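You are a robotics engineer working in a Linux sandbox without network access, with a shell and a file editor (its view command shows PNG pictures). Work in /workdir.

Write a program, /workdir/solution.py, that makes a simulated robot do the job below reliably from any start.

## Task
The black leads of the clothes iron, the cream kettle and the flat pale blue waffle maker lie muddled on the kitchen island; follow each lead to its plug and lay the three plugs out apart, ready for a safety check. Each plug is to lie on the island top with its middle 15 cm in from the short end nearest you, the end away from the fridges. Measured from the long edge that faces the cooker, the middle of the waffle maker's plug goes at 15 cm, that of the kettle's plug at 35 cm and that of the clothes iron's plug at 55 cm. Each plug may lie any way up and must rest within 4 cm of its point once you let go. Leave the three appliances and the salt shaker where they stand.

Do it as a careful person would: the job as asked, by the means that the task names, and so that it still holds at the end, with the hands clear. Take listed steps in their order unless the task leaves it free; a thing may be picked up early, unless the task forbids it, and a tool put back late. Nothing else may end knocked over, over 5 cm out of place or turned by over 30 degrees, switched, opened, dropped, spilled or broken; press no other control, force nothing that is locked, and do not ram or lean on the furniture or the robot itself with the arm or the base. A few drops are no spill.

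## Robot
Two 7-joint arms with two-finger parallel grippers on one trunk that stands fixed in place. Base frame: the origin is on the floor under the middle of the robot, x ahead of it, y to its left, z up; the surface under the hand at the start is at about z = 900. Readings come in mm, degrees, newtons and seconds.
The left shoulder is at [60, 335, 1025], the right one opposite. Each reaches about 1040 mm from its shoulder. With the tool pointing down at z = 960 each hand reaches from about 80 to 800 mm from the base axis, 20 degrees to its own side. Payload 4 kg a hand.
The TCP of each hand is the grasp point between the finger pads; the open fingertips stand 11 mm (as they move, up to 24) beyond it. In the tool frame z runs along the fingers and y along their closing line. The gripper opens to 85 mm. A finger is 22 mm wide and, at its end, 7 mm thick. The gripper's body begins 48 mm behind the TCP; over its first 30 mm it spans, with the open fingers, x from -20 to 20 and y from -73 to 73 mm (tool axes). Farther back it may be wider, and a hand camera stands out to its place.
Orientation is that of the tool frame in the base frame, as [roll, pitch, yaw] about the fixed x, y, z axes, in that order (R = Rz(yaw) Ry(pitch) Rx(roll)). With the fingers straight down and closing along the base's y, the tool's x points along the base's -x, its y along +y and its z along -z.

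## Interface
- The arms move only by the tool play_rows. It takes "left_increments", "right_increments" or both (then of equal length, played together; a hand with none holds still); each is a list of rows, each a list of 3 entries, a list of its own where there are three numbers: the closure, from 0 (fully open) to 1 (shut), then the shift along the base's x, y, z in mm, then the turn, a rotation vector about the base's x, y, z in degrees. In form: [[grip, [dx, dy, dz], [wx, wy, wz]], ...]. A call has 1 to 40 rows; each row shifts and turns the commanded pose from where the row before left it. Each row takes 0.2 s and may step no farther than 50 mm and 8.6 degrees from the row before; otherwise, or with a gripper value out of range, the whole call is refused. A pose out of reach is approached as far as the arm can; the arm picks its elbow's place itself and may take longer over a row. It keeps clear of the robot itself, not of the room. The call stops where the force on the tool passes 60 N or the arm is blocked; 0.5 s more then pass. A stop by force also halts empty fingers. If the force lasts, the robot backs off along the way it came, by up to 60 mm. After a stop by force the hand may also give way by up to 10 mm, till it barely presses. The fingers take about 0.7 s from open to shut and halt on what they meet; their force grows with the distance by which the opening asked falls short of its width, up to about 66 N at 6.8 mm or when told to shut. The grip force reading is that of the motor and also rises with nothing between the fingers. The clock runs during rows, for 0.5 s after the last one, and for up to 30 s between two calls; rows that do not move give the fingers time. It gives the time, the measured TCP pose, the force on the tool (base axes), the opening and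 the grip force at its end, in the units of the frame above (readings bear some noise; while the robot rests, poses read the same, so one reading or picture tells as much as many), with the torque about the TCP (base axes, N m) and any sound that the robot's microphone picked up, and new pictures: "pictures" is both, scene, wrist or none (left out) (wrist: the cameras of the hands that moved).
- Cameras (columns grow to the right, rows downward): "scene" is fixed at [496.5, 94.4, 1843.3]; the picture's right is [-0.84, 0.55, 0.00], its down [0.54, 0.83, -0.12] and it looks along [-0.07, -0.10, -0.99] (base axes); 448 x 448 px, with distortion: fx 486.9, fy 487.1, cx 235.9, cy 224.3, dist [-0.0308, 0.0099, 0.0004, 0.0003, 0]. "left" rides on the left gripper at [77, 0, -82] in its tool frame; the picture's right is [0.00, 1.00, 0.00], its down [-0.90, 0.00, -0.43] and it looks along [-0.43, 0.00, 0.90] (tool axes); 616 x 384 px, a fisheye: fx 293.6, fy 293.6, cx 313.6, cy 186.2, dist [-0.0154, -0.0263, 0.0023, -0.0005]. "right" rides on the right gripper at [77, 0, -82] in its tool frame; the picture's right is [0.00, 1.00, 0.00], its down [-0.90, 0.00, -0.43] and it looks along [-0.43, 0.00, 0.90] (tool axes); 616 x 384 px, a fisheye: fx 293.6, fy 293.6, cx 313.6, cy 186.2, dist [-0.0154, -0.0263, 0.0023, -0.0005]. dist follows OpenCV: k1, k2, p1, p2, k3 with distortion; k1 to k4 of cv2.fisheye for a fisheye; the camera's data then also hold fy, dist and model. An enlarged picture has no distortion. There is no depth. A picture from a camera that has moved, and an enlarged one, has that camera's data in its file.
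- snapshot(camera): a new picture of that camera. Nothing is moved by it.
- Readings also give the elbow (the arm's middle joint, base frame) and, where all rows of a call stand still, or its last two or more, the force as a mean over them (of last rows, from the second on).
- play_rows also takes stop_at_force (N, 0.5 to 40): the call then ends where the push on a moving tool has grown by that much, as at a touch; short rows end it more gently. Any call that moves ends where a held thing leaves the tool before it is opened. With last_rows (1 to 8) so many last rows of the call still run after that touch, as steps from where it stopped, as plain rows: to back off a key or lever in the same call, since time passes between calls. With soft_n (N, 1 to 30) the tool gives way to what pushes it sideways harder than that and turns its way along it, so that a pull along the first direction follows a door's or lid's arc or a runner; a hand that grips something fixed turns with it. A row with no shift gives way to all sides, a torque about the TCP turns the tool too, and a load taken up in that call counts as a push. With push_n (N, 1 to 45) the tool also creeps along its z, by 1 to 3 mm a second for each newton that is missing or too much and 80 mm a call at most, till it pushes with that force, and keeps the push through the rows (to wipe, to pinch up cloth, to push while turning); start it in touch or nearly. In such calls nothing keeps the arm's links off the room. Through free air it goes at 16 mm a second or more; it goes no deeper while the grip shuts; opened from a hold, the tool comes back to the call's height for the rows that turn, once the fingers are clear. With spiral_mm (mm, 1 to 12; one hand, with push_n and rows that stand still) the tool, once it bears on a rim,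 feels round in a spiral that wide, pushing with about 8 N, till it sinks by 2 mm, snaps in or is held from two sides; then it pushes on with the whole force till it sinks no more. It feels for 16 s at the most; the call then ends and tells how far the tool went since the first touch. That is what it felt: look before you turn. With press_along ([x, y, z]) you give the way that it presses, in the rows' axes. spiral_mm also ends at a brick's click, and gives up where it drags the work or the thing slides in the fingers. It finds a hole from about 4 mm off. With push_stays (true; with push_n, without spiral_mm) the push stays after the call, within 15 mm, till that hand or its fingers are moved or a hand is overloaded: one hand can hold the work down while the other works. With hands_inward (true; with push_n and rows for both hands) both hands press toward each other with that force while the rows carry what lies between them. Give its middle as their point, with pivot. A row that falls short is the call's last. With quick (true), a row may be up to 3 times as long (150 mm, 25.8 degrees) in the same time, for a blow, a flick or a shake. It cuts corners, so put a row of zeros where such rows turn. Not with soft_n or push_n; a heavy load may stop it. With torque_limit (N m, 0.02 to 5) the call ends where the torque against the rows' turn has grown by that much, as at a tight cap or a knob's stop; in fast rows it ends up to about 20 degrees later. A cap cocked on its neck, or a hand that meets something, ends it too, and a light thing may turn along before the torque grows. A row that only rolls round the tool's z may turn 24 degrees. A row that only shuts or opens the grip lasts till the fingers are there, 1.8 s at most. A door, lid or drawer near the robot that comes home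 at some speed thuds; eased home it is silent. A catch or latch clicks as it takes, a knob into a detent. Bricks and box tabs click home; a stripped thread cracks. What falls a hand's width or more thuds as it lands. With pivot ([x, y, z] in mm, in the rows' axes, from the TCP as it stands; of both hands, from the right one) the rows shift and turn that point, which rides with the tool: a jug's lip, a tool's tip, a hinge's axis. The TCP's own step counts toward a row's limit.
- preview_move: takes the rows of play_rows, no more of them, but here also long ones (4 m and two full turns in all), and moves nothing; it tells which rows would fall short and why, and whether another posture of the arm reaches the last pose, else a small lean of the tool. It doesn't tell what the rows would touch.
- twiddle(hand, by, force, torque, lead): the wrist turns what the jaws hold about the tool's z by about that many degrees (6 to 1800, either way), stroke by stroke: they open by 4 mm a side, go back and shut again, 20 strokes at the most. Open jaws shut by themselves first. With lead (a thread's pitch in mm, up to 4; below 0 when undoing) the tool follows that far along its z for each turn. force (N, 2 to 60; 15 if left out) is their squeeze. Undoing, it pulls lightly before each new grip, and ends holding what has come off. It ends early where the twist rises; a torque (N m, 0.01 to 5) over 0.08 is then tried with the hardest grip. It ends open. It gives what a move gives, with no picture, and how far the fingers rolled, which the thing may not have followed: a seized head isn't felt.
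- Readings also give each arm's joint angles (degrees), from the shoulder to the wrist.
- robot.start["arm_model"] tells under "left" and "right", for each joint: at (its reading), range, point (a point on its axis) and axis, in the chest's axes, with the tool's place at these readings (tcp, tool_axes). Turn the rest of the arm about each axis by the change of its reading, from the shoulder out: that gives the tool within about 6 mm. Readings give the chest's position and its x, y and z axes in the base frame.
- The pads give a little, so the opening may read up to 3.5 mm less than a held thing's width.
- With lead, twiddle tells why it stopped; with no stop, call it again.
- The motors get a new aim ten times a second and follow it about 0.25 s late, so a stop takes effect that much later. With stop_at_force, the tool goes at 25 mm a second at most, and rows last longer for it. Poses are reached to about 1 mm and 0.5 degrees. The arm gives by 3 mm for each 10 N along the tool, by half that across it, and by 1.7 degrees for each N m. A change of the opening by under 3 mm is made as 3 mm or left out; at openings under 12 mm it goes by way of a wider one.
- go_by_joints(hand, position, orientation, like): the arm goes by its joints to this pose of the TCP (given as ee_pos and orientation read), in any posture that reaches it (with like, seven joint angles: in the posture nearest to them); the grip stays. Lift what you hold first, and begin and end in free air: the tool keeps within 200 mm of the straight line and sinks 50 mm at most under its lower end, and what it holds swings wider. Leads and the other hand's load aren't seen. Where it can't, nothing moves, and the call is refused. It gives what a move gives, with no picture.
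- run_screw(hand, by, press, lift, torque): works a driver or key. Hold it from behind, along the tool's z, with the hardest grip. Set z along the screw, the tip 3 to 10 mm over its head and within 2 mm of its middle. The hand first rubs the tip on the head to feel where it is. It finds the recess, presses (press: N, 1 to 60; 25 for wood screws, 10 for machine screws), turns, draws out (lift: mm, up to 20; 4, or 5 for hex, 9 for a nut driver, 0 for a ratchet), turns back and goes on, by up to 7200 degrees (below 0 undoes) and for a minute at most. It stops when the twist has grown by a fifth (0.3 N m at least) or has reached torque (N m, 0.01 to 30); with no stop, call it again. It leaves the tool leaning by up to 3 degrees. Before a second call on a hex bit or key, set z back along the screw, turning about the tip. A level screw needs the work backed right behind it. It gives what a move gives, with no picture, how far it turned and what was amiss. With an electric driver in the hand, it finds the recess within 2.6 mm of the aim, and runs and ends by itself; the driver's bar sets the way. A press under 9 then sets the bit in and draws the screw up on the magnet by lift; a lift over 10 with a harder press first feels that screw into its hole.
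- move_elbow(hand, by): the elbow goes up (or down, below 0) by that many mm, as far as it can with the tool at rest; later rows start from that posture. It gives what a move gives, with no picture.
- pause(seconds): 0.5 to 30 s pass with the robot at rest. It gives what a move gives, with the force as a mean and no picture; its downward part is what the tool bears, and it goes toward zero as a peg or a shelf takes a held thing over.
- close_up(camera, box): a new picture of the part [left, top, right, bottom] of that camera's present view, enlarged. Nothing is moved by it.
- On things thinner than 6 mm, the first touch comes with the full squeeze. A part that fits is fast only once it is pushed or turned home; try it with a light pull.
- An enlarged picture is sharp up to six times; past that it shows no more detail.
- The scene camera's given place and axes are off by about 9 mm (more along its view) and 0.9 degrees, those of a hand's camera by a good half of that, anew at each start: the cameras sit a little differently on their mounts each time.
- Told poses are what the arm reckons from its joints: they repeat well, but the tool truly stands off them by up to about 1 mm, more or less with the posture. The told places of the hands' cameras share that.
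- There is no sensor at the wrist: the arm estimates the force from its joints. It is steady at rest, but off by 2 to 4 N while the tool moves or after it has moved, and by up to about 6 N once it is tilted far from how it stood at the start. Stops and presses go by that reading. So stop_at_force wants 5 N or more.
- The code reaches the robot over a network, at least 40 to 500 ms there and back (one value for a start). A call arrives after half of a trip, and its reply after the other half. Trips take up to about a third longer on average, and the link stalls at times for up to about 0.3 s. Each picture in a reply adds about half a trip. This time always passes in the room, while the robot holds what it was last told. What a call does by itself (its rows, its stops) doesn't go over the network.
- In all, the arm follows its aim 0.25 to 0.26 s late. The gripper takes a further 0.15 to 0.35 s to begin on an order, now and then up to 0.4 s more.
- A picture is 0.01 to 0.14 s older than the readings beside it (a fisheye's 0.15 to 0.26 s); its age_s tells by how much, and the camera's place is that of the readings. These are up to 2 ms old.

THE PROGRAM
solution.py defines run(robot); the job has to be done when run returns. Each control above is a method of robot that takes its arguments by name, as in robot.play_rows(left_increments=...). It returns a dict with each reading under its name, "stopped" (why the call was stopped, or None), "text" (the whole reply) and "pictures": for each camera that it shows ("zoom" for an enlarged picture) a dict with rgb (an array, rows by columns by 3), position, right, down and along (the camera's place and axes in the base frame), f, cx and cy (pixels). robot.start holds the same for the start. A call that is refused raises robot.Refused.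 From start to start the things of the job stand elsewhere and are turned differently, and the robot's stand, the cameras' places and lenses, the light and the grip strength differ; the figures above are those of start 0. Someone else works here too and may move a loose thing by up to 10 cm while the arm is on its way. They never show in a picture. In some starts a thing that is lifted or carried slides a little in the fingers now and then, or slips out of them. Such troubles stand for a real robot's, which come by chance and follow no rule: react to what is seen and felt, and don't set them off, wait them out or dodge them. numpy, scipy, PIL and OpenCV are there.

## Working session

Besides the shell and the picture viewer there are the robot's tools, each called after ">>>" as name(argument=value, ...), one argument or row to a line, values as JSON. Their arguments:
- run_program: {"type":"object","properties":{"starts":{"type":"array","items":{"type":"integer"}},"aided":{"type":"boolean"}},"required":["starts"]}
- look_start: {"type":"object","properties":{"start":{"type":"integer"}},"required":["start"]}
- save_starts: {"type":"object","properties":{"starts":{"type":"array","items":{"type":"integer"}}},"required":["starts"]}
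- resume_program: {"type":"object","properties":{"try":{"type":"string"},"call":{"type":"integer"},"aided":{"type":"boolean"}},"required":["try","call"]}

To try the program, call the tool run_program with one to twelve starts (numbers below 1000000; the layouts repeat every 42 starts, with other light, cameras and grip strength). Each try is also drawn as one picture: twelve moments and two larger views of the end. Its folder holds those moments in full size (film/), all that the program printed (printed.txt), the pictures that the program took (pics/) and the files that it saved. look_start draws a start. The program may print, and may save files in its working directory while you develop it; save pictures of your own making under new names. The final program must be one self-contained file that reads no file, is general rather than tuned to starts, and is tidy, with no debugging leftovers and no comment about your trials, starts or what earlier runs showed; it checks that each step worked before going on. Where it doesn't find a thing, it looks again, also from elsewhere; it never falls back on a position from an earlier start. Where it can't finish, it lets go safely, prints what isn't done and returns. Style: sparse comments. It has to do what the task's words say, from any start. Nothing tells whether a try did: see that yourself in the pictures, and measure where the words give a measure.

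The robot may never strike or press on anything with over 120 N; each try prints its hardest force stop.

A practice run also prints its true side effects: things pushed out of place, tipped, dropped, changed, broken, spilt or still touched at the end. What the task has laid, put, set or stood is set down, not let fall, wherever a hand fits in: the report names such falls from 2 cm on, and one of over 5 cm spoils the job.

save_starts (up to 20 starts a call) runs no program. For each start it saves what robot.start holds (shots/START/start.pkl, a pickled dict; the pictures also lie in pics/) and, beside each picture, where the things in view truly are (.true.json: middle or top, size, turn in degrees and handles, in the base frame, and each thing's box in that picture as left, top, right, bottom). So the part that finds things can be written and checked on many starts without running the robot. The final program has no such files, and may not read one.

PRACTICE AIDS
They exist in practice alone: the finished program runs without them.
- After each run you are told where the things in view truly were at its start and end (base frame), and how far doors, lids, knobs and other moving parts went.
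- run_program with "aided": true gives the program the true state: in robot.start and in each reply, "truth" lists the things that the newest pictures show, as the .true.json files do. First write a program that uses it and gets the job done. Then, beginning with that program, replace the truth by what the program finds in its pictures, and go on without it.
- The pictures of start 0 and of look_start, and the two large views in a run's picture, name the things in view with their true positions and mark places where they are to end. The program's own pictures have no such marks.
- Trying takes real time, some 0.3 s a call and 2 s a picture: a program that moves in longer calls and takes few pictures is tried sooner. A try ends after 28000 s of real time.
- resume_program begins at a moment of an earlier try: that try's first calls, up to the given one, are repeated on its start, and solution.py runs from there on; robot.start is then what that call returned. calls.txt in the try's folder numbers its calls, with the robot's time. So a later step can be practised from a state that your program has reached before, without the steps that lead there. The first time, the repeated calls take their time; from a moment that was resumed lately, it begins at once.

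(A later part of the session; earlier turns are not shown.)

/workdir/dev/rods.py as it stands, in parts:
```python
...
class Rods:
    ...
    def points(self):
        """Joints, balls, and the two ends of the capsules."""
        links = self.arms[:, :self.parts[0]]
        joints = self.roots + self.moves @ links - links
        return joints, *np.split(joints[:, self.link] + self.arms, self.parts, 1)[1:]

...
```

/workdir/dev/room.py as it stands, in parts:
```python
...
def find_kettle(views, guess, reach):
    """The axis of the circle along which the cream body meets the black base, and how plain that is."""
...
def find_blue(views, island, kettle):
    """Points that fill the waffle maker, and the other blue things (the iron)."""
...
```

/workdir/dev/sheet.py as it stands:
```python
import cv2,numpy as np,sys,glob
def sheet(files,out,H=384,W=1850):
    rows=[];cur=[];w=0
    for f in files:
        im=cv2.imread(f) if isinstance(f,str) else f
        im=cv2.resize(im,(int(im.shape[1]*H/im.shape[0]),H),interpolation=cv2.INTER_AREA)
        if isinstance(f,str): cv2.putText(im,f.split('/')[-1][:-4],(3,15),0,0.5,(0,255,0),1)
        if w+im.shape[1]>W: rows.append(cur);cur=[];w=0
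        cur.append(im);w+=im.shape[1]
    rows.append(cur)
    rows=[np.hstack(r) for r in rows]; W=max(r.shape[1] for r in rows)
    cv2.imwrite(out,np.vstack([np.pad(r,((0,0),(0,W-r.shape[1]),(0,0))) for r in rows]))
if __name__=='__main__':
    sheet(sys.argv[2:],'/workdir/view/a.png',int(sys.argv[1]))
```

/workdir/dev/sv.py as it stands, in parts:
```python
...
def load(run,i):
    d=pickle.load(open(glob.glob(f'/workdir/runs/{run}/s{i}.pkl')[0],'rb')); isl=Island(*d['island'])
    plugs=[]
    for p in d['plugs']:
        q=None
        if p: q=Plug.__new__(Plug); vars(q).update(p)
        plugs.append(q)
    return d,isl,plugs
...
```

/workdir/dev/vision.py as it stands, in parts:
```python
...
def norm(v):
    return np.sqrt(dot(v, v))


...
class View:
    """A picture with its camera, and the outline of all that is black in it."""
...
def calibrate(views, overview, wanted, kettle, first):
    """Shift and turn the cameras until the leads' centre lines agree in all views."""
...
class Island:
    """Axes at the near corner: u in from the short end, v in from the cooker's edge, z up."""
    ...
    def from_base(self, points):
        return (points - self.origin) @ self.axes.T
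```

```bash
cd /workdir/dev; cat ../runs/027_start79/log.txt; ls ../runs/027_start79/pics | head -50; bash lg2.sh 027_start63 027_start73 027_start95 027_start67; sed -n 1,112p room.py
```

```text
bearings 0.65 18 [[-7.0, -21.0], [-7.0, -21.0]] [ 723. -199.]
  fit 2.64
  island 0.38 [[1.0, 1.0], [-2.0, 1.0]]
   unwind right [-170.  -26. -108.   75.  -25.   96.  162.] [-17.  14.  19.  77.  -5.  90. 140.]
  fit 2.5
  fit 2.3
   unwind right [-168.  -28. -104.   75.  -27.   97.  164.] [-14.  14.  22.  78.  -5.  89. 140.]
  fit 2.53
FINAL          w( 290, 243, 21) y 148 t 17 k( 269, 379, 21) y -54 t  4 i( 270, 478, 21) y -48 t 14 [169. 123. 140.] t166 
000_left.json
000_left.png
000_right.json
000_right.png
000_scene.json
000_scene.png
001_left.json
001_left.png
001_right.json
001_right.png
001_scene.json
001_scene.png
002_right.json
002_right.png
003_right.json
003_right.png
005_right.json
005_right.png
006_right.json
006_right.png
008_left.json
008_left.png
008_right.json
008_right.png
009_left.json
009_left.png
011_left.json
011_left.png
012_left.json
012_left.png
015_zoom.json
015_zoom.png
016_zoom.json
016_zoom.png
017_right.json
017_right.png
019_right.json
019_right.png
020_right.json
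020_right.png
022_right.json
022_right.png
023_left.json
023_left.png
023_right.json
023_right.png
025_left.json
025_left.png
026_left.json
026_left.png
== 027_start63
S0 m14 L450 L320 L10 [205 106 95]
S1 m14 L450 L315 L10 [205 106 95] | W home [6 14 21] c114 w36 spin196 g35.9 F5 tug 1.9
S2 m113 L445 L315 L240 [32 106 95] | W home [0 3 19] c88 w36 spin-3 g35.9 F3 tug 1.4
S3 m172 L450 L315 L240 [1 106 95] | K home [0 3 19] c64 w36 spin6 g35.9 F4 tug 7.6
S4 m138 L450 L320 L240 [1 98 95] | K home [0 2 20] c84 w36 spin-14 g35.9 F3 tug 11.9
S5 m121 L450 L320 L240 [1 84 95] | K home [0 2 20] c99 w36 spin2 g36.5 F3 tug 17.3
S6 m133 L445 L320 L240 [1 68 95] | K home [0 2 19] c112 w36 spin-21 g35.9 F4 tug 25.3
S7 m147 L445 L320 L240 [1 67 95] | K home [0 2 19] c134 w36 spin-30 g35.9 F5 tug 25.4
S8 m166 L455 L315 L240 [1 65 95] | K home [0 2 19] c127 w36 spin-4 g35.9 F3 tug 26.3
S9 m176 L450 L325 L240 [1 63 95] | K home [0 2 19] c125 w36 spin-27 g35.9 F3 tug 29.1
S10 m176 L450 L320 L245 [1 22 95] | I home [0 2 19] c23 w36 spin0 g35.9 F4 tug 0.0
S11 m96 L450 L315 L10 [1 22 22] [1 22 22]
== 027_start73
S0 m84 L450 L325 L220 [181 124 121] | I home [6 59 3] c4 w36 spin0 g36.0 F2 tug 0.0
S1 m141 L455 L325 L130 [181 124 2] | W home [7 77 8] c135 w36 spin10 g36.0 F2 tug 2.9
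S2 m232 L455 L320 L130 [8 130 2] | K LEAD [0 66 3] c96 w7 spin-45 g4.5 F3 tug 5.6 SLIDE 6.6088 CAUGHT w(147 SLIDE 9.9141 CAUGHT w(147 SLIDE 14.271 CAUGHT w(147
S3 m265 L455 L320 L130 [8 115 2] | K LEAD [0 45 5] c127 w7 spin-45 g4.5 F3 tug 8.4
S4 m204 L455 L320 L130 [8 72 2] | K LEAD [0 2 2] c73 w7 spin-45 g4.0 F4 tug 4.8
S5 m230 L450 L315 L130 [8 97 2] | K home [0 3 3] c64 w36 spin60 g36.0 F3 tug 5.3
S6 m255 L450 L320 L130 [8 19 2] [8 19 2]
== 027_start95
S0 m56 L450 L325 L630 [181 101 113] | W LEAD [9 2 17] c178 w7 spin45 g4.0 F3 tug 6.8
S1 m105 L450 L320 L630 [187 25 113] | I home [83 0 17] c21 w36 spin0 g39.6 F4 tug 0.0
S2 m62 L450 L320 L680 [188 24 8] | W LEAD [84 1 5] c151 w7 spin45 g4.3 F2 tug 5.6
S3 m135 L455 L325 L680 [183 20 11] | W LEAD [27 2 3] c151 w7 spin45 g4.0 F4 tug 3.5
S4 m115 L455 L320 L680 [175 11 11] | W home [22 1 5] c204 w36 spin-254 g37.9 SLIDE 6.0441 F8 tug 22.8 sliding FAILED carry
S5 m201 L455 L330 L680 [172 25 21] | W home [49 5 5] c202 w36 spin16 g36.0 F5 tug 9.1
S6 m186 L450 L325 L680 [5 64 21] | K home [9 3 5] c40 w36 spin7 g36.0 F4 tug 4.5
S7 m231 L450 L325 L695 [5 6 24] [5 6 24]
== 027_start67
S0 m47 L450 L325 L345 [99 52 134] | I home [13 2 14] c22 w36 spin30 g40.3 F3 tug 0.0
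S1 m96 L450 L325 L350 [99 52 5] | W home [1 26 48] c48 w36 spin19 g36.0 F4 tug 1.4
S2 m120 L450 L320 L350 [1 52 5] | K LEAD [1 32 47] c44 w7 spin0 g4.0 F3 tug 0.0
S3 m49 L450 L320 MISSING [1 54 187]
S4 m171 L450 L325 L50!y [1 54 187] | K home [0 2 23] c19 w36 spin-36 g36.0 F6 tug 3.1
S5 m140 L450 L325 L50!y [43 9 187] | W home [0 2 25] c15 w36 spin-31 g36.0 F3 tug 1.7
S6 m211 L450 L320 L50!y [8 10 187] | I home [1 0 22] c23 w23 spin0 g23.9 F3 tug 0.0
S7 m223 L450 L320 L160 [8 10 9] [8 10 9]
from vision import *


def colours(view, points):
    """Colours at the points; NaN where they are out of the picture."""
    x, y, _ = view.pixel(points)
    return np.stack([lookup(view.rgb[..., k], x, y, np.nan) for k in range(3)], -1)


def find_island(views, guess, reach, swing):
    """The short end and the cooker's edge are the innermost long, straight lines on the top."""
    offsets = np.arange(-reach - 4, reach + 101, 2.0)

    def edge(frame, across, stretch):
        points = np.zeros((len(offsets), len(stretch), 3))
        points[..., across], points[..., 1 - across] = offsets[:, None], stretch
        contrast = []
        for view in views:
            colour = np.log(colours(view, frame.to_base(points)) + 20)
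            contrast.append(np.tanh((norm(colour[2:] - colour[:-2]) / 0.16) ** 2))
        contrast = np.hstack(contrast)
        line = np.nansum(contrast, 1) / (np.isfinite(contrast).sum(1) + 10)
        score = [line[i] - 0.8 * line[i + 6:i + 48].max() for i in range(reach + 2)]
        best = np.argmax(score)
        near = slice(max(best - 3, 0), best + 4)
        weight = (line[near] - 0.7 * line[best]).clip(min=0) + 1e-9
        return offsets[1:][near] @ weight / weight.sum(), score[best], line[best]

    found = []
    for heading in guess.heading + np.linspace(-swing, swing, 41 if swing > 5 else 13):
        frame = Island(guess.origin[:2], heading)
        u, end, a = edge(frame, 0, np.arange(60.0, 640, 8))
        v, side, b = edge(frame, 1, u + np.arange(10.0, 380, 6))
        found.append((end + side + a + b, min(end, side), Island(frame.to_base([u, v, 0])[:2], heading)))
    return max(found, key=lambda f: f[0])[1:]


def circle(count):
    angles = np.linspace(0, 2 * np.pi, count, endpoint=False)
    return np.column_stack([np.cos(angles), np.sin(angles), np.zeros(count)])


def grid(*axes):
    return np.stack(np.meshgrid(*axes, indexing="ij"), -1).astype(float)


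def find_kettle(views, guess, reach):
    """The axis of the circle along which the cream body meets the black base, and how plain that is."""
    centre, ring = np.array([*guess, TOP]), circle(36)
    for reach, step, band in ((reach, 6, 8), (8, 1, 4)):
        centres = centre + grid(*[np.arange(-reach, reach + 1, step)] * 2, [0]).reshape(-1, 3)
        score = np.zeros(len(centres))
        for view in views:
            facing = ring[ring @ unit(view.eye - centre) > -0.15]
            cream = view.shows("cream", centres[:, None] + (78 - band) * facing + (0, 0, 30 + band))
            score += (cream * view.shows("black", centres[:, None] + (78 + band) * facing + (0, 0, 30 - band))).sum(1)
        centre = centres[score >= 0.97 * score.max()].mean(0)
    return centre[:2], score.max()


def kettle_points(views, kettle):
    """Points on the body, the black handle and the spout opposite it."""
    ring, heights = circle(36), grid([0], [0], np.arange(10, KETTLE_HEIGHT, 12)).reshape(-1, 1, 3) + (*kettle, TOP)
    grip = heights[8:15] + 125 * ring
    handle = ring[sum(2 * v.shows("black", grip) - v.shows("open", grip) for v in views).sum(0).argmax()]
    parts = [heights + (kettle_radius(heights[..., 2:] - TOP) + 2) * ring, heights[:2] + 90 * ring, heights[-1] + 40 * ring]
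    parts += [heights[4:] + r * turn([0, 0, a]) @ handle for r in (100, 120, 140) for a in (-10, 0, 10)]
    parts += [heights[-5:] - r * handle for r in (95, 110)]
    return np.vstack([part.reshape(-1, 3) for part in parts])


def find_blue(views, island, kettle):
    """Points that fill the waffle maker, and the other blue things (the iron)."""
    points = island.to_base(grid(np.arange(100, 560, 5), np.arange(-20, 720, 5), np.arange(15, 130, 10)))
    wood, blue, black = sum(np.array([v.shows(kind, points) for kind in ("wood", "blue", "black")]) * ~v.behind(kettle, points)
                            for v in views)
    bluish = (blue - (0.4 * black).clip(min=1.5))[..., :3].sum(2, keepdims=True) > 0
    solid = np.logical_and.accumulate(wood < 1.3, 2) & bluish
    labels, _ = ndimage.label(ndimage.binary_opening(solid[..., 2] & (norm(points[:, :, 0, :2] - kettle) > 95)))
    areas = 25 * np.bincount(labels[labels > 0], minlength=1)
    if areas.max() < 16000:
        return None
    largest = labels == areas.argmax()
    return points[solid & largest[..., None]], points[solid & ((areas > 3500)[labels] & ~largest)[..., None]]


def find_outlets(waffle, kettle):
    """Where the leads leave the waffle maker's back, near its corner, and the kettle's base (the island's axes)."""
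    u, v, _ = waffle.round().T
    back = np.mean(np.percentile([u[v == row].min() for row in np.unique(v)], (20, 35, 50)))
    side = np.mean(np.percentile([v[u == row].max() for row in np.unique(u[u < back + 80])], (40, 60, 80)))
    return np.array([(back + 2, side - 29, 20), (kettle[0] - 88, kettle[1] + 2, 10)])


class Watch:
    """Tells from the scene camera whether appliances, each given by points on it, have begun to slide."""

    def __init__(self, view, appliances):
        self.grey, self.spots, self.shift = cv2.cvtColor(view.rgb, cv2.COLOR_RGB2GRAY), [], 0.0
        for points in filter(len, appliances):
            self.spots.append(cv2.goodFeaturesToTrack(self.grey, 30, 0.02, 5, mask=cv2.erode(view.silhouette(points), disc(4))))

    def slid(self, picture):
        """Whether one has gone some pixels further; spots that the arm hides are left out."""
        grey, before = cv2.cvtColor(picture["rgb"], cv2.COLOR_RGB2GRAY), self.shift
        for spots in self.spots:
            if spots is not None:
                moved, found, error = cv2.calcOpticalFlowPyrLK(self.grey, grey, spots, None, winSize=(13, 13), maxLevel=2)
                plain = ((found > 0) & (error < 9)).ravel()
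                if plain.sum() >= 6 and np.median(norm(moved - spots)[plain]) > before + 3:
                    self.shift = np.median(norm(moved - spots)[plain])
                DETAIL.append((int(plain.sum()), round(float(np.median(norm(moved - spots)[plain])), 1) if plain.any() else -1))  #dbg
```

View /workdir/runs/027_start79/film.png

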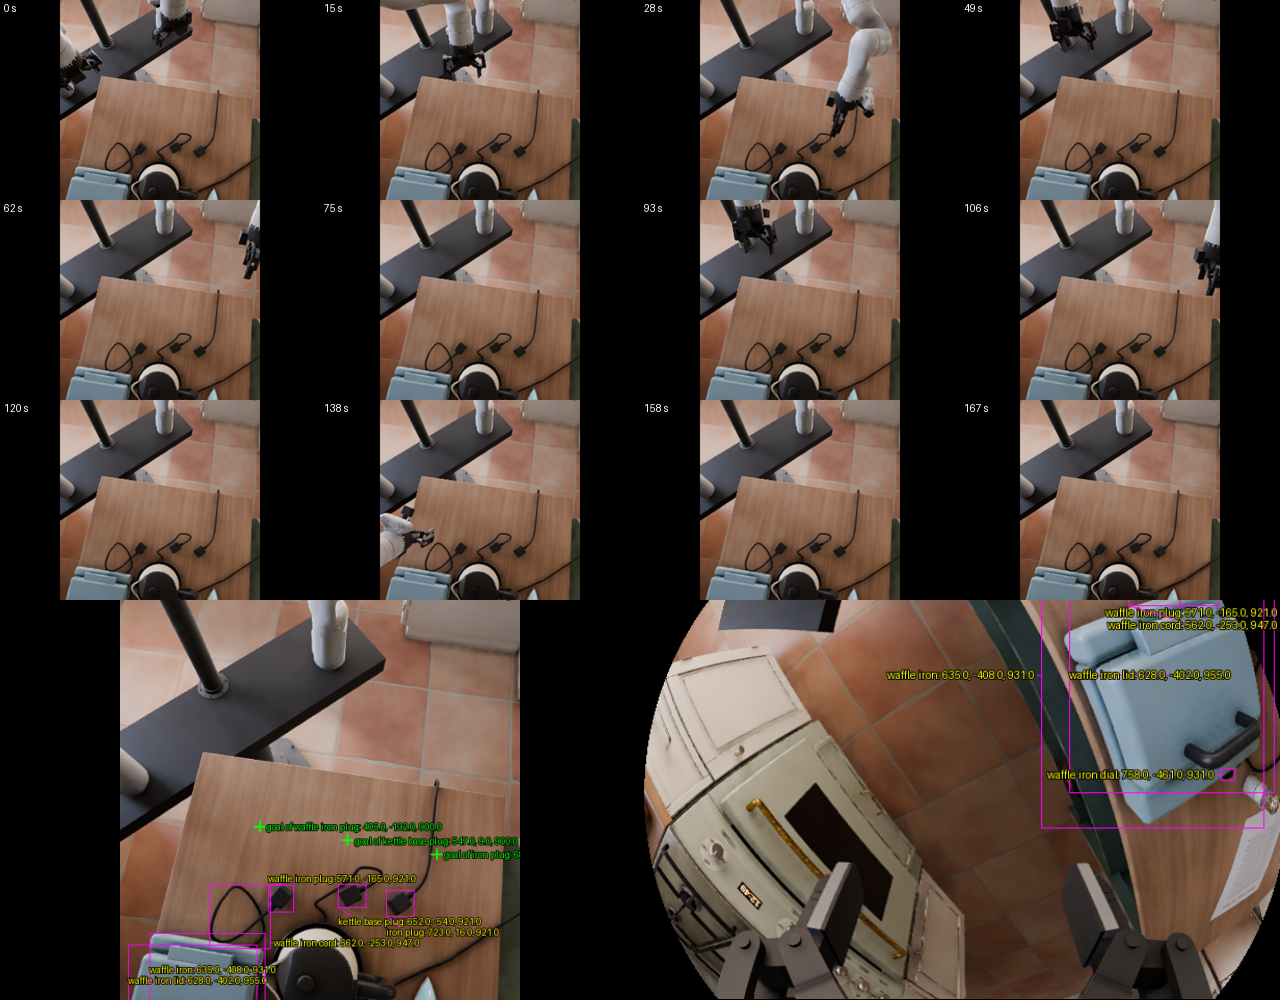

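```bash
cd /workdir/dev; export OMP_NUM_THREADS=1 OPENBLAS_NUM_THREADS=1; cat ../runs/027_start79/pics/002_right.json | head -c 700; echo; cat > t59.py <<'E'
import json,glob,sys,os
from job import *
import job as J, room
from PIL import Image
from sheet import sheet
def pic(path):
    p=json.load(open(path[:-4]+'.json')); p['rgb']=np.array(Image.open(path).convert('RGB')); return p
def first_views(run,mounts):
    fs=sorted(glob.glob(f'/workdir/runs/{run}/pics/*.png')); fs=[f for f in fs if int(os.path.basename(f)[:3])>1]
    z=[i for i,f in enumerate(fs) if 'zoom' in f][:2]; out=[]
    hands=[f for f in fs[:z[0]]]
    r=[f for f in hands if 'right' in f][:4]; l=[f for f in hands if 'left' in f][:4]
    return [View(pic(f),'scene' if 'zoom' in f else 'left' if 'left' in f else 'right',mounts) for f in r+l+[fs[i] for i in z]]
if __name__=='__main__':
    run=sys.argv[1]; mounts={c:np.zeros(6) for c in ('scene','left','right')}
    vs=first_views(run,mounts); isl=Island((193,-132),-45); K=np.array([728.,-191])
    def among(points):
        u,v,_=np.moveaxis(isl.from_base(points),-1,0); return (u>25)&(u<380)&(v>30)&(v<670)&(norm(points[...,:2]-K)>115)
    print(calibrate(vs,vs[-2],among,K,True))
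    print(find_kettle(vs,K,110)); b=find_blue(vs[:-1],isl,K); print(b and len(b[0]))
    ims=[]
    for v in vs[:4]+vs[-2:]:
        im=v.rgb[...,::-1].copy(); m=np.dstack([v.blue*255,v.cream*255,v.wood*120]).astype('u1'); ims+= [im,m]
    sheet(ims,'/workdir/view/a.png',280,1800)
E
python t59.py 027_start79
```

```text
{"position": [190.3, 42.1, 1194.2], "right": [0.7558, 0.6162, 0.2219], "down": [0.2194, -0.5574, 0.8007], "along": [0.617, -0.5565, -0.5565], "f": 293.6, "cx": 313.6, "cy": 186.2, "fy": 293.6, "dist": [-0.0154, -0.0263, 0.0023, -0.0005], "model": "fisheye", "age_s": 0.168}
2.640419478736022
(array([ 728.8, -193.3]), np.float64(98.1105477809906))
11303
```

View /workdir/view/a.png

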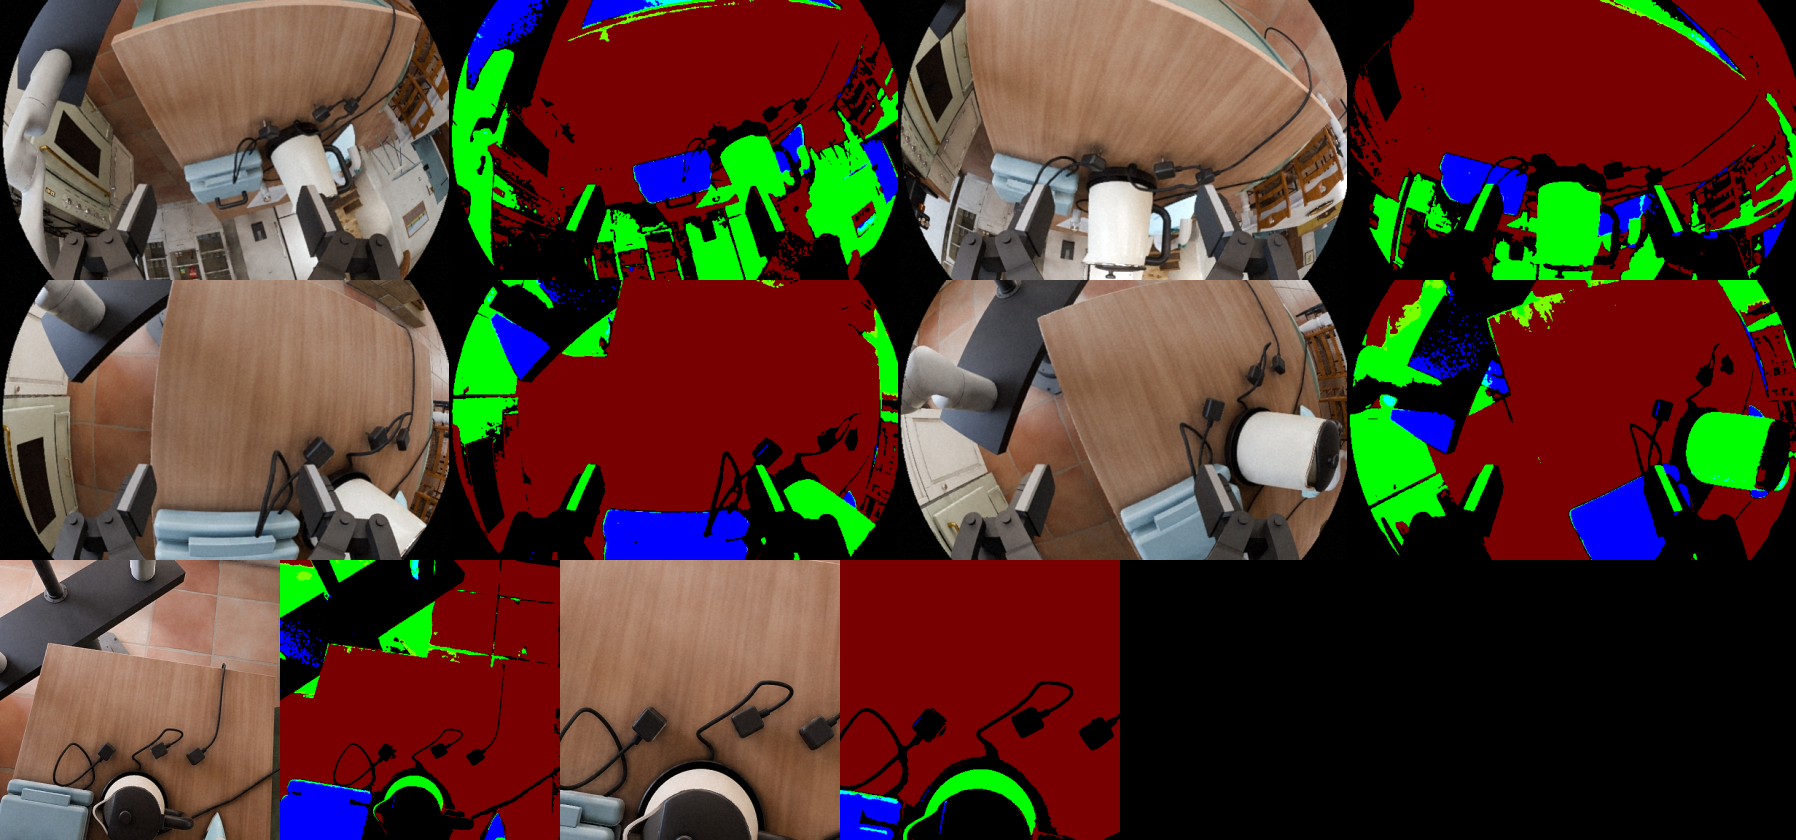

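```bash
cd /workdir/dev; ls; wc -l vision.py room.py leads.py arms.py rods.py plan.py job.py dbg.py; cat t59.py
```

```text
aided1.py
aided2.py
arms.py
bad.txt
base
build.py
cache.py
cal.py
common.py
data.py
dbg.py
ed.py
exp.py
feat.py
fin.py
fit.py
ident.py
job.py
job_015.py
job_016.py
job_old.py
l2.py
lab.py
leads.py
leads_015.py
lg.sh
lg2.sh
list.py
lite.py
mk.py
mont.py
moves.py
old010.py
optview.py
plan.py
plan_015.py
plan_016.py
plan_old.py
prep.py
re1.py
reall.py
reg
reg.py
regc.py
rods.py
rods_015.py
rods_016.py
rods_old.py
room.py
sheet.py
show.py
sv.py
t1.py
t10.py
t11.py
t12.py
t13.py
t14.py
t15.py
t16.py
t2.py
t20.py
t21.py
t22.py
t23.py
t24.py
t25.py
t26.py
t27.py
t28.py
t29.py
t3.py
t30.py
t31.py
t32.py
t33.py
t34.py
t35.py
t36.py
t37.py
t38.py
t39.py
t4.py
t40.py
t41.py
t42.py
t43.py
t44.py
t45.py
t46.py
t47.py
t48.py
t49.py
t5.py
t50.py
t51.py
t52.py
t53.py
t54.py
t55.py
t56.py
t57.py
t58.py
t59.py
t6.py
t7.py
t8.py
t9.py
tc.py
train.py
ts.py
vision.py
zs.py
  282 vision.py
  114 room.py
  221 leads.py
  132 arms.py
  197 rods.py
  316 plan.py
  341 job.py
   83 dbg.py
 1686 total
import json,glob,sys,os
from job import *
import job as J, room
from PIL import Image
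from sheet import sheet
def pic(path):
    p=json.load(open(path[:-4]+'.json')); p['rgb']=np.array(Image.open(path).convert('RGB')); return p
def first_views(run,mounts):
    fs=sorted(glob.glob(f'/workdir/runs/{run}/pics/*.png')); fs=[f for f in fs if int(os.path.basename(f)[:3])>1]
    z=[i for i,f in enumerate(fs) if 'zoom' in f][:2]; out=[]
    hands=[f for f in fs[:z[0]]]
    r=[f for f in hands if 'right' in f][:4]; l=[f for f in hands if 'left' in f][:4]
    return [View(pic(f),'scene' if 'zoom' in f else 'left' if 'left' in f else 'right',mounts) for f in r+l+[fs[i] for i in z]]
if __name__=='__main__':
    run=sys.argv[1]; mounts={c:np.zeros(6) for c in ('scene','left','right')}
    vs=first_views(run,mounts); isl=Island((193,-132),-45); K=np.array([728.,-191])
    def among(points):
        u,v,_=np.moveaxis(isl.from_base(points),-1,0); return (u>25)&(u<380)&(v>30)&(v<670)&(norm(points[...,:2]-K)>115)
    print(calibrate(vs,vs[-2],among,K,True))
    print(find_kettle(vs,K,110)); b=find_blue(vs[:-1],isl,K); print(b and len(b[0]))
    ims=[]
    for v in vs[:4]+vs[-2:]:
        im=v.rgb[...,::-1].copy(); m=np.dstack([v.blue*255,v.cream*255,v.wood*120]).astype('u1'); ims+= [im,m]
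    sheet(ims,'/workdir/view/a.png',280,1800)
```

```bash
cd /workdir/dev; cat vision.py room.py
```

```text
import collections
import copy
import itertools

import cv2
import numpy as np
from scipy import ndimage, optimize, spatial
from scipy.spatial.transform import Rotation

log = print  #dbg
TOP = 900.0
LEAD_RADIUS = 3.5
KETTLE_HEIGHT = 245.0
FINGER = np.array([(85, 42), (150, 36), (200, 125), (280, 125), (280, 220), (140, 220), (85, 120)])
# Tells black plastic from wood and shadow: in each row, the weights of eight features of a pixel, a bias and a sign.
BLACKNESS = np.array([(1.59, 0.92, -3.19, -2.17, 0.19, -1.05, -4.12, 0.30, -0.10, -1),
                      (-0.42, 1.08, 0.04, -0.72, -1.84, 0.49, -0.47, -3.62, 2.67, 1),
                      (-0.59, -2.81, 4.44, -3.57, 5.57, 3.61, -4.01, 3.23, -0.48, 1),
                      (-3.06, -1.56, 1.38, -1.09, 2.62, -0.21, -0.19, 1.73, -1.30, 1),
                      (-2.61, -3.76, -5.53, 0.75, -4.48, 8.93, -0.54, -4.03, 4.45, -1),
                      (5.42, -4.15, -6.84, 0.85, -0.99, 2.10, -5.93, 1.01, 4.76, -1),
                      (-7.68, -5.70, 24.58, 10.47, 10.10, 14.12, -4.03, -2.23, -0.86, -1),
                      (4.10, -2.49, 7.42, -4.23, 6.57, -0.39, 0.02, -1.40, -3.01, 1)], np.float32)
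BLACK_FROM = 0.22


def turn(degrees):
    return Rotation.from_rotvec(degrees, degrees=True).as_matrix()


def dot(a, b):
    return np.einsum("...i,...i", a, b)


def norm(v):
    return np.sqrt(dot(v, v))


def unit(v):
    return v / (norm(v)[..., None] + 1e-12)


def disc(radius):
    return cv2.getStructuringElement(cv2.MORPH_ELLIPSE, (2 * radius + 1, 2 * radius + 1))


def blur(image, sigma):
    return cv2.GaussianBlur(image, (0, 0), sigma)


def kettle_radius(height):
    return 81 - 0.09 * height


def lookup(image, x, y, outside):
    return ndimage.map_coordinates(image, [y, x], order=1, cval=outside, output=np.float32)


class View:
    """A picture with its camera, and the outline of all that is black in it."""

    def __init__(self, picture, camera, mounts):
        self.picture, self.camera, self.mounts = picture, camera, mounts
        self.rgb = picture["rgb"]
        self.nudge = np.zeros(6)
        self.place()
        self._classify()

    def place(self):
        told = Rotation.from_matrix([self.picture[k] for k in ("right", "down", "along")]).as_matrix()
        error = self.mounts[self.camera] + self.nudge
        self.eye = np.asarray(self.picture["position"]) + error[:3] @ told
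        self.axes = turn(error[3:]).T @ told

    def pixel(self, points):
        """Column, row and millimetres per pixel."""
        p = self.picture
        x, y, z = np.moveaxis((points - self.eye) @ self.axes.T, -1, 0)
        r = np.hypot(x, y) + 1e-9
        if p.get("model") == "fisheye":
            k, t = p["dist"], np.arctan2(r, z).clip(max=1.3)
            s = t * t
            gain, far = t * (1 + s * (k[0] + s * (k[1] + s * (k[2] + s * k[3])))) / r, np.hypot(r, z)
        else:
            k, far = p.get("dist", (0, 0)), z.clip(min=1)
            s = ((r / far) ** 2).clip(max=1)
            gain = (1 + s * (k[0] + s * k[1])) / far
        return p["cx"] + p["f"] * gain * x, p["cy"] + p.get("fy", p["f"]) * gain * y, far / p["f"]

    def _classify(self):
        """Colours are judged against the wood, so that light and colour cast drop out."""
        rgb = self.rgb.astype(np.float32)
        soft = blur(rgb, 0.8)
        wood = (soft[..., 0] - soft[..., 2] > 0.25 * soft[..., 0]) & (soft[..., 0] > 45)
        wood.flat[0] = True
        usual = np.median(soft[wood], 0)
        r, g, b = cv2.split(np.log((soft + 3) / (usual + 3)))
        self.blue = (g - r > 0.33) & (g > -0.5)
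        self.wood = (b - r < 0.3) & (g > -0.9)
        self.cream = (b > 0.45) & (b - r > 0.25) & (g - r < 0.36)
        pale, glare = (b - r > 0.22) & (g > -0.25), b - r > min(np.log(usual[0] / usual[2]), 0.53)
        weight = wood.astype(np.float32)
        around = (blur(rgb * weight[..., None], 9) + 1e-3 * usual) / (blur(weight, 9)[..., None] + 1e-3)
        r, g, b = cv2.split(np.log(blur(rgb, 0.6) / around + 0.08))
        red, green, blue = cv2.split(np.log(soft / usual + 0.08))
        ground = cv2.morphologyEx(g, cv2.MORPH_CLOSE, disc(9))
        features = np.dstack([g, b - r, g - r, green, blue - red, cv2.erode(g, disc(2)), cv2.dilate(g, disc(2)), ground, np.ones_like(g)])
        blackness = (features @ BLACKNESS[:, :-1].T).clip(min=0) @ BLACKNESS[:, -1] - BLACK_FROM
        darker = 10 * np.minimum(ground - g - 0.4, ground - 0.2)
        blackness = np.maximum(blackness, darker)
        self.open = np.ones(g.shape, np.uint8)
        if self.picture.get("model") == "fisheye":
            for side in (-1, 1):
                cv2.fillPoly(self.open, [np.int32(FINGER * (side, 1) + (self.picture["cx"], self.picture["cy"]))], 0)
        self.black = (blackness > 0) * self.open
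        # Glossy plastic may mirror a lamp or a window, so glare and small pale patches may be black too.
        _, labels, stats, _ = cv2.connectedComponentsWithStats(pale.astype(np.uint8))
        small = (stats[:, cv2.CC_STAT_AREA] < (50 * self.picture["f"] / (self.eye[2] - TOP)) ** 2)[labels]
        self.on_wood = np.where(small | glare, 3, blackness)
        self.on_appliance = np.where(pale & ~small, darker, self.on_wood)
        self.draw_outline([])

    def silhouette(self, points):
        corners = cv2.convexHull(np.int32(np.column_stack(self.pixel(points)[:2])))
        return cv2.fillConvexPoly(0 * self.open, corners, 1)

    def draw_outline(self, appliances):
        """In front of an appliance, given by points on it, what is pale is the appliance and no glare."""
        blackness = np.where(sum(map(self.silhouette, appliances)), self.on_appliance, self.on_wood)
        blackness[self.open == 0] = 3
        mask = np.pad(cv2.resize(blackness, None, fx=2, fy=2, interpolation=cv2.INTER_CUBIC) > 0, 40, constant_values=1).astype(np.uint8)
        inside, outside = (cv2.distanceTransform(m, cv2.DIST_L2, 5) for m in (mask, 1 - mask))
        self.outline = blur(inside - outside, 0.8) / 2

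    def shows(self, kind, points):
        x, y, _ = self.pixel(points)
        return lookup(getattr(self, kind), x, y, 0.0)

    def behind(self, kettle, points):
        ray = self.eye - points
        ray = ray * ((TOP + KETTLE_HEIGHT - points[..., 2:]) / ray[..., 2:]).clip(0, 1)
        along = (dot(kettle - points[..., :2], ray[..., :2]) / (dot(ray[..., :2], ray[..., :2]) + 1e-9)).clip(0, 1)
        nearest = points + ray * along[..., None]
        return (along > 0) & (norm(nearest[..., :2] - kettle) < kettle_radius(nearest[..., 2] - TOP) + 3)

    def within(self, points, kettle=None):
        """How far (mm) points lie inside the outline; what the view can't see counts as inside."""
        x, y, scale = self.pixel(points)
        depth = lookup(self.outline, 2 * x + 40.5, 2 * y + 40.5, 20.0) * scale
        return depth if kettle is None else np.where(self.behind(kettle, points), 20.0, depth)

    def on_plane(self, x, y, z):
        """Points at height z behind pixels of an enlarged picture."""
        p = self.picture
        rays = np.stack([(x - p["cx"]) / p["f"], (y - p["cy"]) / p["f"], np.ones_like(x)], -1) @ self.axes
        return self.eye + rays * ((z - self.eye[2]) / rays[..., 2])[..., None]


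def calibrate(views, overview, wanted, kettle, first):
    """Shift and turn the cameras until the leads' centre lines agree in all views."""
    mounts = overview.mounts
    ridge = overview.outline[40:-40, 40:-40]
    y, x = np.nonzero((ridge > 0.5) & (ridge > cv2.dilate(ridge, disc(2)) - 0.15) & (cv2.dilate(ridge, disc(14)) < ridge + 1))
    x, y = x / 2 - 0.25, y / 2 - 0.25
    seeds = overview.on_plane(x, y, TOP + 10)
    keep = wanted(seeds) & (overview.within(seeds) < LEAD_RADIUS + 1.5)
    keep = np.flatnonzero(keep)[np.unique(seeds[keep, :2] // 6, axis=0, return_index=True)[1]]
    if len(keep) < 30:
        return None
    x, y = x[keep], y[keep]
    hands = [v for v in views if v.camera != "scene"]

    def best_heights(tolerance, heights, shift=0.0):
        points = overview.on_plane(x[:, None], y[:, None], TOP + heights) + shift
        misses = sum(np.log1p(((LEAD_RADIUS - v.within(points)).clip(0, 25) / tolerance) ** 2) for v in hands)
        return points[np.arange(len(x)), misses.argmin(1)], misses.min(1)

    if first:
        shifts = [np.array([a, b, 0.0]) for a in range(-36, 37, 6) for b in range(-36, 37, 6)]
        shift = min(shifts, key=lambda s: best_heights(7.0, np.array([4.0, 14, 26]), s)[1].sum())
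        mounts["scene"][:3] += overview.axes @ shift
    names = list(mounts)
    size = 6 * (len(names) + len(views))
    spread = np.concatenate([np.array([3.5, 3.5, 6, 0.35, 0.35, 0.35]) * (2 if n == "scene" else 1) for n in names]
                            + [np.repeat([0.4, 0.06] if v.camera != "scene" else [0.01, 0.01], 3) for v in views])
    if not first:
        spread[:6 * len(names)] /= 20
    error = np.concatenate([mounts[n] for n in names] + [v.nudge for v in views])
    prior = np.zeros(size) if first else error.copy()
    for view in views:
        view.place()
    for tolerance in (6, 4, 2.5, 1.5, 1, 1) if first else (1.5, 1):
        points, misses = best_heights(tolerance, np.arange(-6.0, 70, 1.5))
        points = points[misses <= np.percentile(misses, 85)]
        for _ in range(5):
            by_point = np.zeros((len(points), len(views), 3))
            by_camera = np.zeros((len(points), len(views), size))
            residual = np.zeros((len(points), len(views)))
            for i, view in enumerate(views):
                around = view.within(points[:, None] + 0.3 * np.vstack([np.zeros(3), np.eye(3), -np.eye(3)]), kettle)
                slope, ray = (around[:, 1:4] - around[:, 4:]) / 0.6, unit(points - view.eye)
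                slope -= ray * (slope * ray).sum(1, keepdims=True)
                miss = (LEAD_RADIUS - 1.2 - around[:, 0]).clip(min=0) + 0.8 * norm(slope)
                weight = (around[:, 0] < LEAD_RADIUS + 0.8) * (norm(slope) < 2) / np.hypot(tolerance, miss)
                residual[:, i], by_point[:, i] = weight * miss, weight[:, None] * unit(slope)
                lever = np.hstack([by_point[:, i] @ view.axes.T,
                                   np.radians(np.cross(points - view.eye, by_point[:, i])) @ view.axes.T])
                for block in (names.index(view.camera), len(names) + i):
                    by_camera[:, i, 6 * block:6 * block + 6] = -lever
            inverse = np.linalg.inv(by_point.transpose(0, 2, 1) @ by_point + np.eye(3) * 0.02 / tolerance ** 2)
            solve = inverse @ by_point.transpose(0, 2, 1)
            free = by_camera - by_point @ (solve @ by_camera)
            matrix = np.einsum("kvi,kvj->ij", free, by_camera, optimize=True) + np.diag(spread ** -2.0)
            pull = np.einsum("kvi,kv->i", free, residual) + (prior - error) / spread ** 2
            step = np.linalg.solve(matrix, pull)
            points = points + (solve @ (residual - by_camera @ step)[..., None])[..., 0]
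            error += step
            for owner, values in zip([mounts[n] for n in names] + [v.nudge for v in views], error.reshape(-1, 6)):
                owner[:] = values
            for view in views:
                view.place()
    return float(np.median(np.min([v.within(points, kettle) for v in views], 0)))


class Hull:
    """How deep each point near the island top lies inside the black outlines of all views."""

    CELL = 2.0
    LOW = np.array([-40.0, -40.0, -6.0])
    SHAPE = (124, 196, 44)

    def __init__(self, views, island, kettle):
        self.views, self.island, self.kettle = views, island, kettle
        self.grid = np.full(2 * np.array(self.SHAPE), -4.0, np.float32)
        slab = np.indices((4, *self.SHAPE[1:])).reshape(3, -1).T
        for start in range(0, self.SHAPE[0], 4):
            coarse = slab + (start, 0, 0)
            near = coarse[self.measure(self.LOW + self.CELL * (2 * coarse + 0.5), -4.5) > -4.5]
            fine = (2 * near[:, None] + np.indices((2, 2, 2)).reshape(3, -1).T).reshape(-1, 3)
            self.grid[tuple(fine.T)] = self.measure(self.LOW + self.CELL * fine, -4.0).clip(min=-4)

    def measure(self, points, floor=-30.0):
        """One view alone counts for little, as a highlight may break a lead's outline in it."""
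        world = self.island.to_base(points.reshape(-1, 3))
        least, second = np.full((2, len(world)), 20.0)
        live = np.arange(len(world))
        for view in self.views:
            depth = view.within(world[live], self.kettle)
            second[live] = np.minimum(second[live], np.maximum(least[live], depth))
            least[live] = np.minimum(least[live], depth)
            live = live[second[live] > floor]
        depth = np.maximum((least + second) / 2, np.minimum(second - 1.5, 1.0) + 0.15 * least.clip(max=0))
        return np.where(second > floor, depth, floor).reshape(points.shape[:-1])

    def witnesses(self, points):
        """In how many views the points lie near a black outline, not hidden or lost in a wide black patch."""
        world = self.island.to_base(points)
        return sum(view.within(world, self.kettle) < 19 for view in self.views)

    def at(self, points):
        index = np.moveaxis((points - self.LOW) / self.CELL, -1, 0)
        return ndimage.map_coordinates(self.grid, index.reshape(3, -1), order=1, cval=-4.0).reshape(index.shape[1:])

    def cells(self, least):
        index = np.argwhere(self.grid >= least)
        return self.LOW + self.CELL * index, self.grid[tuple(index.T)]


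class Island:
    """Axes at the near corner: u in from the short end, v in from the cooker's edge, z up."""

    def __init__(self, corner, heading):
        self.origin, self.heading = np.array([*corner, TOP]), heading
        self.axes = turn([0, 0, heading]).T

    def to_base(self, points):
        return self.origin + np.asarray(points) @ self.axes

    def from_base(self, points):
        return (points - self.origin) @ self.axes.T


from vision import *


def colours(view, points):
    """Colours at the points; NaN where they are out of the picture."""
    x, y, _ = view.pixel(points)
    return np.stack([lookup(view.rgb[..., k], x, y, np.nan) for k in range(3)], -1)


def find_island(views, guess, reach, swing):
    """The short end and the cooker's edge are the innermost long, straight lines on the top."""
    offsets = np.arange(-reach - 4, reach + 101, 2.0)

    def edge(frame, across, stretch):
        points = np.zeros((len(offsets), len(stretch), 3))
        points[..., across], points[..., 1 - across] = offsets[:, None], stretch
        contrast = []
        for view in views:
            colour = np.log(colours(view, frame.to_base(points)) + 20)
            contrast.append(np.tanh((norm(colour[2:] - colour[:-2]) / 0.16) ** 2))
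        contrast = np.hstack(contrast)
        line = np.nansum(contrast, 1) / (np.isfinite(contrast).sum(1) + 10)
        score = [line[i] - 0.8 * line[i + 6:i + 48].max() for i in range(reach + 2)]
        best = np.argmax(score)
        near = slice(max(best - 3, 0), best + 4)
        weight = (line[near] - 0.7 * line[best]).clip(min=0) + 1e-9
        return offsets[1:][near] @ weight / weight.sum(), score[best], line[best]

    found = []
    for heading in guess.heading + np.linspace(-swing, swing, 41 if swing > 5 else 13):
        frame = Island(guess.origin[:2], heading)
        u, end, a = edge(frame, 0, np.arange(60.0, 640, 8))
        v, side, b = edge(frame, 1, u + np.arange(10.0, 380, 6))
        found.append((end + side + a + b, min(end, side), Island(frame.to_base([u, v, 0])[:2], heading)))
    return max(found, key=lambda f: f[0])[1:]


def circle(count):
    angles = np.linspace(0, 2 * np.pi, count, endpoint=False)
    return np.column_stack([np.cos(angles), np.sin(angles), np.zeros(count)])


def grid(*axes):
    return np.stack(np.meshgrid(*axes, indexing="ij"), -1).astype(float)


def find_kettle(views, guess, reach):
    """The axis of the circle along which the cream body meets the black base, and how plain that is."""
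    centre, ring = np.array([*guess, TOP]), circle(36)
    for reach, step, band in ((reach, 6, 8), (8, 1, 4)):
        centres = centre + grid(*[np.arange(-reach, reach + 1, step)] * 2, [0]).reshape(-1, 3)
        score = np.zeros(len(centres))
        for view in views:
            facing = ring[ring @ unit(view.eye - centre) > -0.15]
            cream = view.shows("cream", centres[:, None] + (78 - band) * facing + (0, 0, 30 + band))
            score += (cream * view.shows("black", centres[:, None] + (78 + band) * facing + (0, 0, 30 - band))).sum(1)
        centre = centres[score >= 0.97 * score.max()].mean(0)
    return centre[:2], score.max()


def kettle_points(views, kettle):
    """Points on the body, the black handle and the spout opposite it."""
    ring, heights = circle(36), grid([0], [0], np.arange(10, KETTLE_HEIGHT, 12)).reshape(-1, 1, 3) + (*kettle, TOP)
    grip = heights[8:15] + 125 * ring
    handle = ring[sum(2 * v.shows("black", grip) - v.shows("open", grip) for v in views).sum(0).argmax()]
    parts = [heights + (kettle_radius(heights[..., 2:] - TOP) + 2) * ring, heights[:2] + 90 * ring, heights[-1] + 40 * ring]
    parts += [heights[4:] + r * turn([0, 0, a]) @ handle for r in (100, 120, 140) for a in (-10, 0, 10)]
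    parts += [heights[-5:] - r * handle for r in (95, 110)]
    return np.vstack([part.reshape(-1, 3) for part in parts])


def find_blue(views, island, kettle):
    """Points that fill the waffle maker, and the other blue things (the iron)."""
    points = island.to_base(grid(np.arange(100, 560, 5), np.arange(-20, 720, 5), np.arange(15, 130, 10)))
    wood, blue, black = sum(np.array([v.shows(kind, points) for kind in ("wood", "blue", "black")]) * ~v.behind(kettle, points)
                            for v in views)
    bluish = (blue - (0.4 * black).clip(min=1.5))[..., :3].sum(2, keepdims=True) > 0
    solid = np.logical_and.accumulate(wood < 1.3, 2) & bluish
    labels, _ = ndimage.label(ndimage.binary_opening(solid[..., 2] & (norm(points[:, :, 0, :2] - kettle) > 95)))
    areas = 25 * np.bincount(labels[labels > 0], minlength=1)
    if areas.max() < 16000:
        return None
    largest = labels == areas.argmax()
    return points[solid & largest[..., None]], points[solid & ((areas > 3500)[labels] & ~largest)[..., None]]


def find_outlets(waffle, kettle):
    """Where the leads leave the waffle maker's back, near its corner, and the kettle's base (the island's axes)."""
    u, v, _ = waffle.round().T
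    back = np.mean(np.percentile([u[v == row].min() for row in np.unique(v)], (20, 35, 50)))
    side = np.mean(np.percentile([v[u == row].max() for row in np.unique(u[u < back + 80])], (40, 60, 80)))
    return np.array([(back + 2, side - 29, 20), (kettle[0] - 88, kettle[1] + 2, 10)])


class Watch:
    """Tells from the scene camera whether appliances, each given by points on it, have begun to slide."""

    def __init__(self, view, appliances):
        self.grey, self.spots, self.shift = cv2.cvtColor(view.rgb, cv2.COLOR_RGB2GRAY), [], 0.0
        for points in filter(len, appliances):
            self.spots.append(cv2.goodFeaturesToTrack(self.grey, 30, 0.02, 5, mask=cv2.erode(view.silhouette(points), disc(4))))

    def slid(self, picture):
        """Whether one has gone some pixels further; spots that the arm hides are left out."""
        grey, before = cv2.cvtColor(picture["rgb"], cv2.COLOR_RGB2GRAY), self.shift
        for spots in self.spots:
            if spots is not None:
                moved, found, error = cv2.calcOpticalFlowPyrLK(self.grey, grey, spots, None, winSize=(13, 13), maxLevel=2)
                plain = ((found > 0) & (error < 9)).ravel()
                if plain.sum() >= 6 and np.median(norm(moved - spots)[plain]) > before + 3:
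                    self.shift = np.median(norm(moved - spots)[plain])
                DETAIL.append((int(plain.sum()), round(float(np.median(norm(moved - spots)[plain])), 1) if plain.any() else -1))  #dbg
        return self.shift > before
DETAIL = []  #dbg
```

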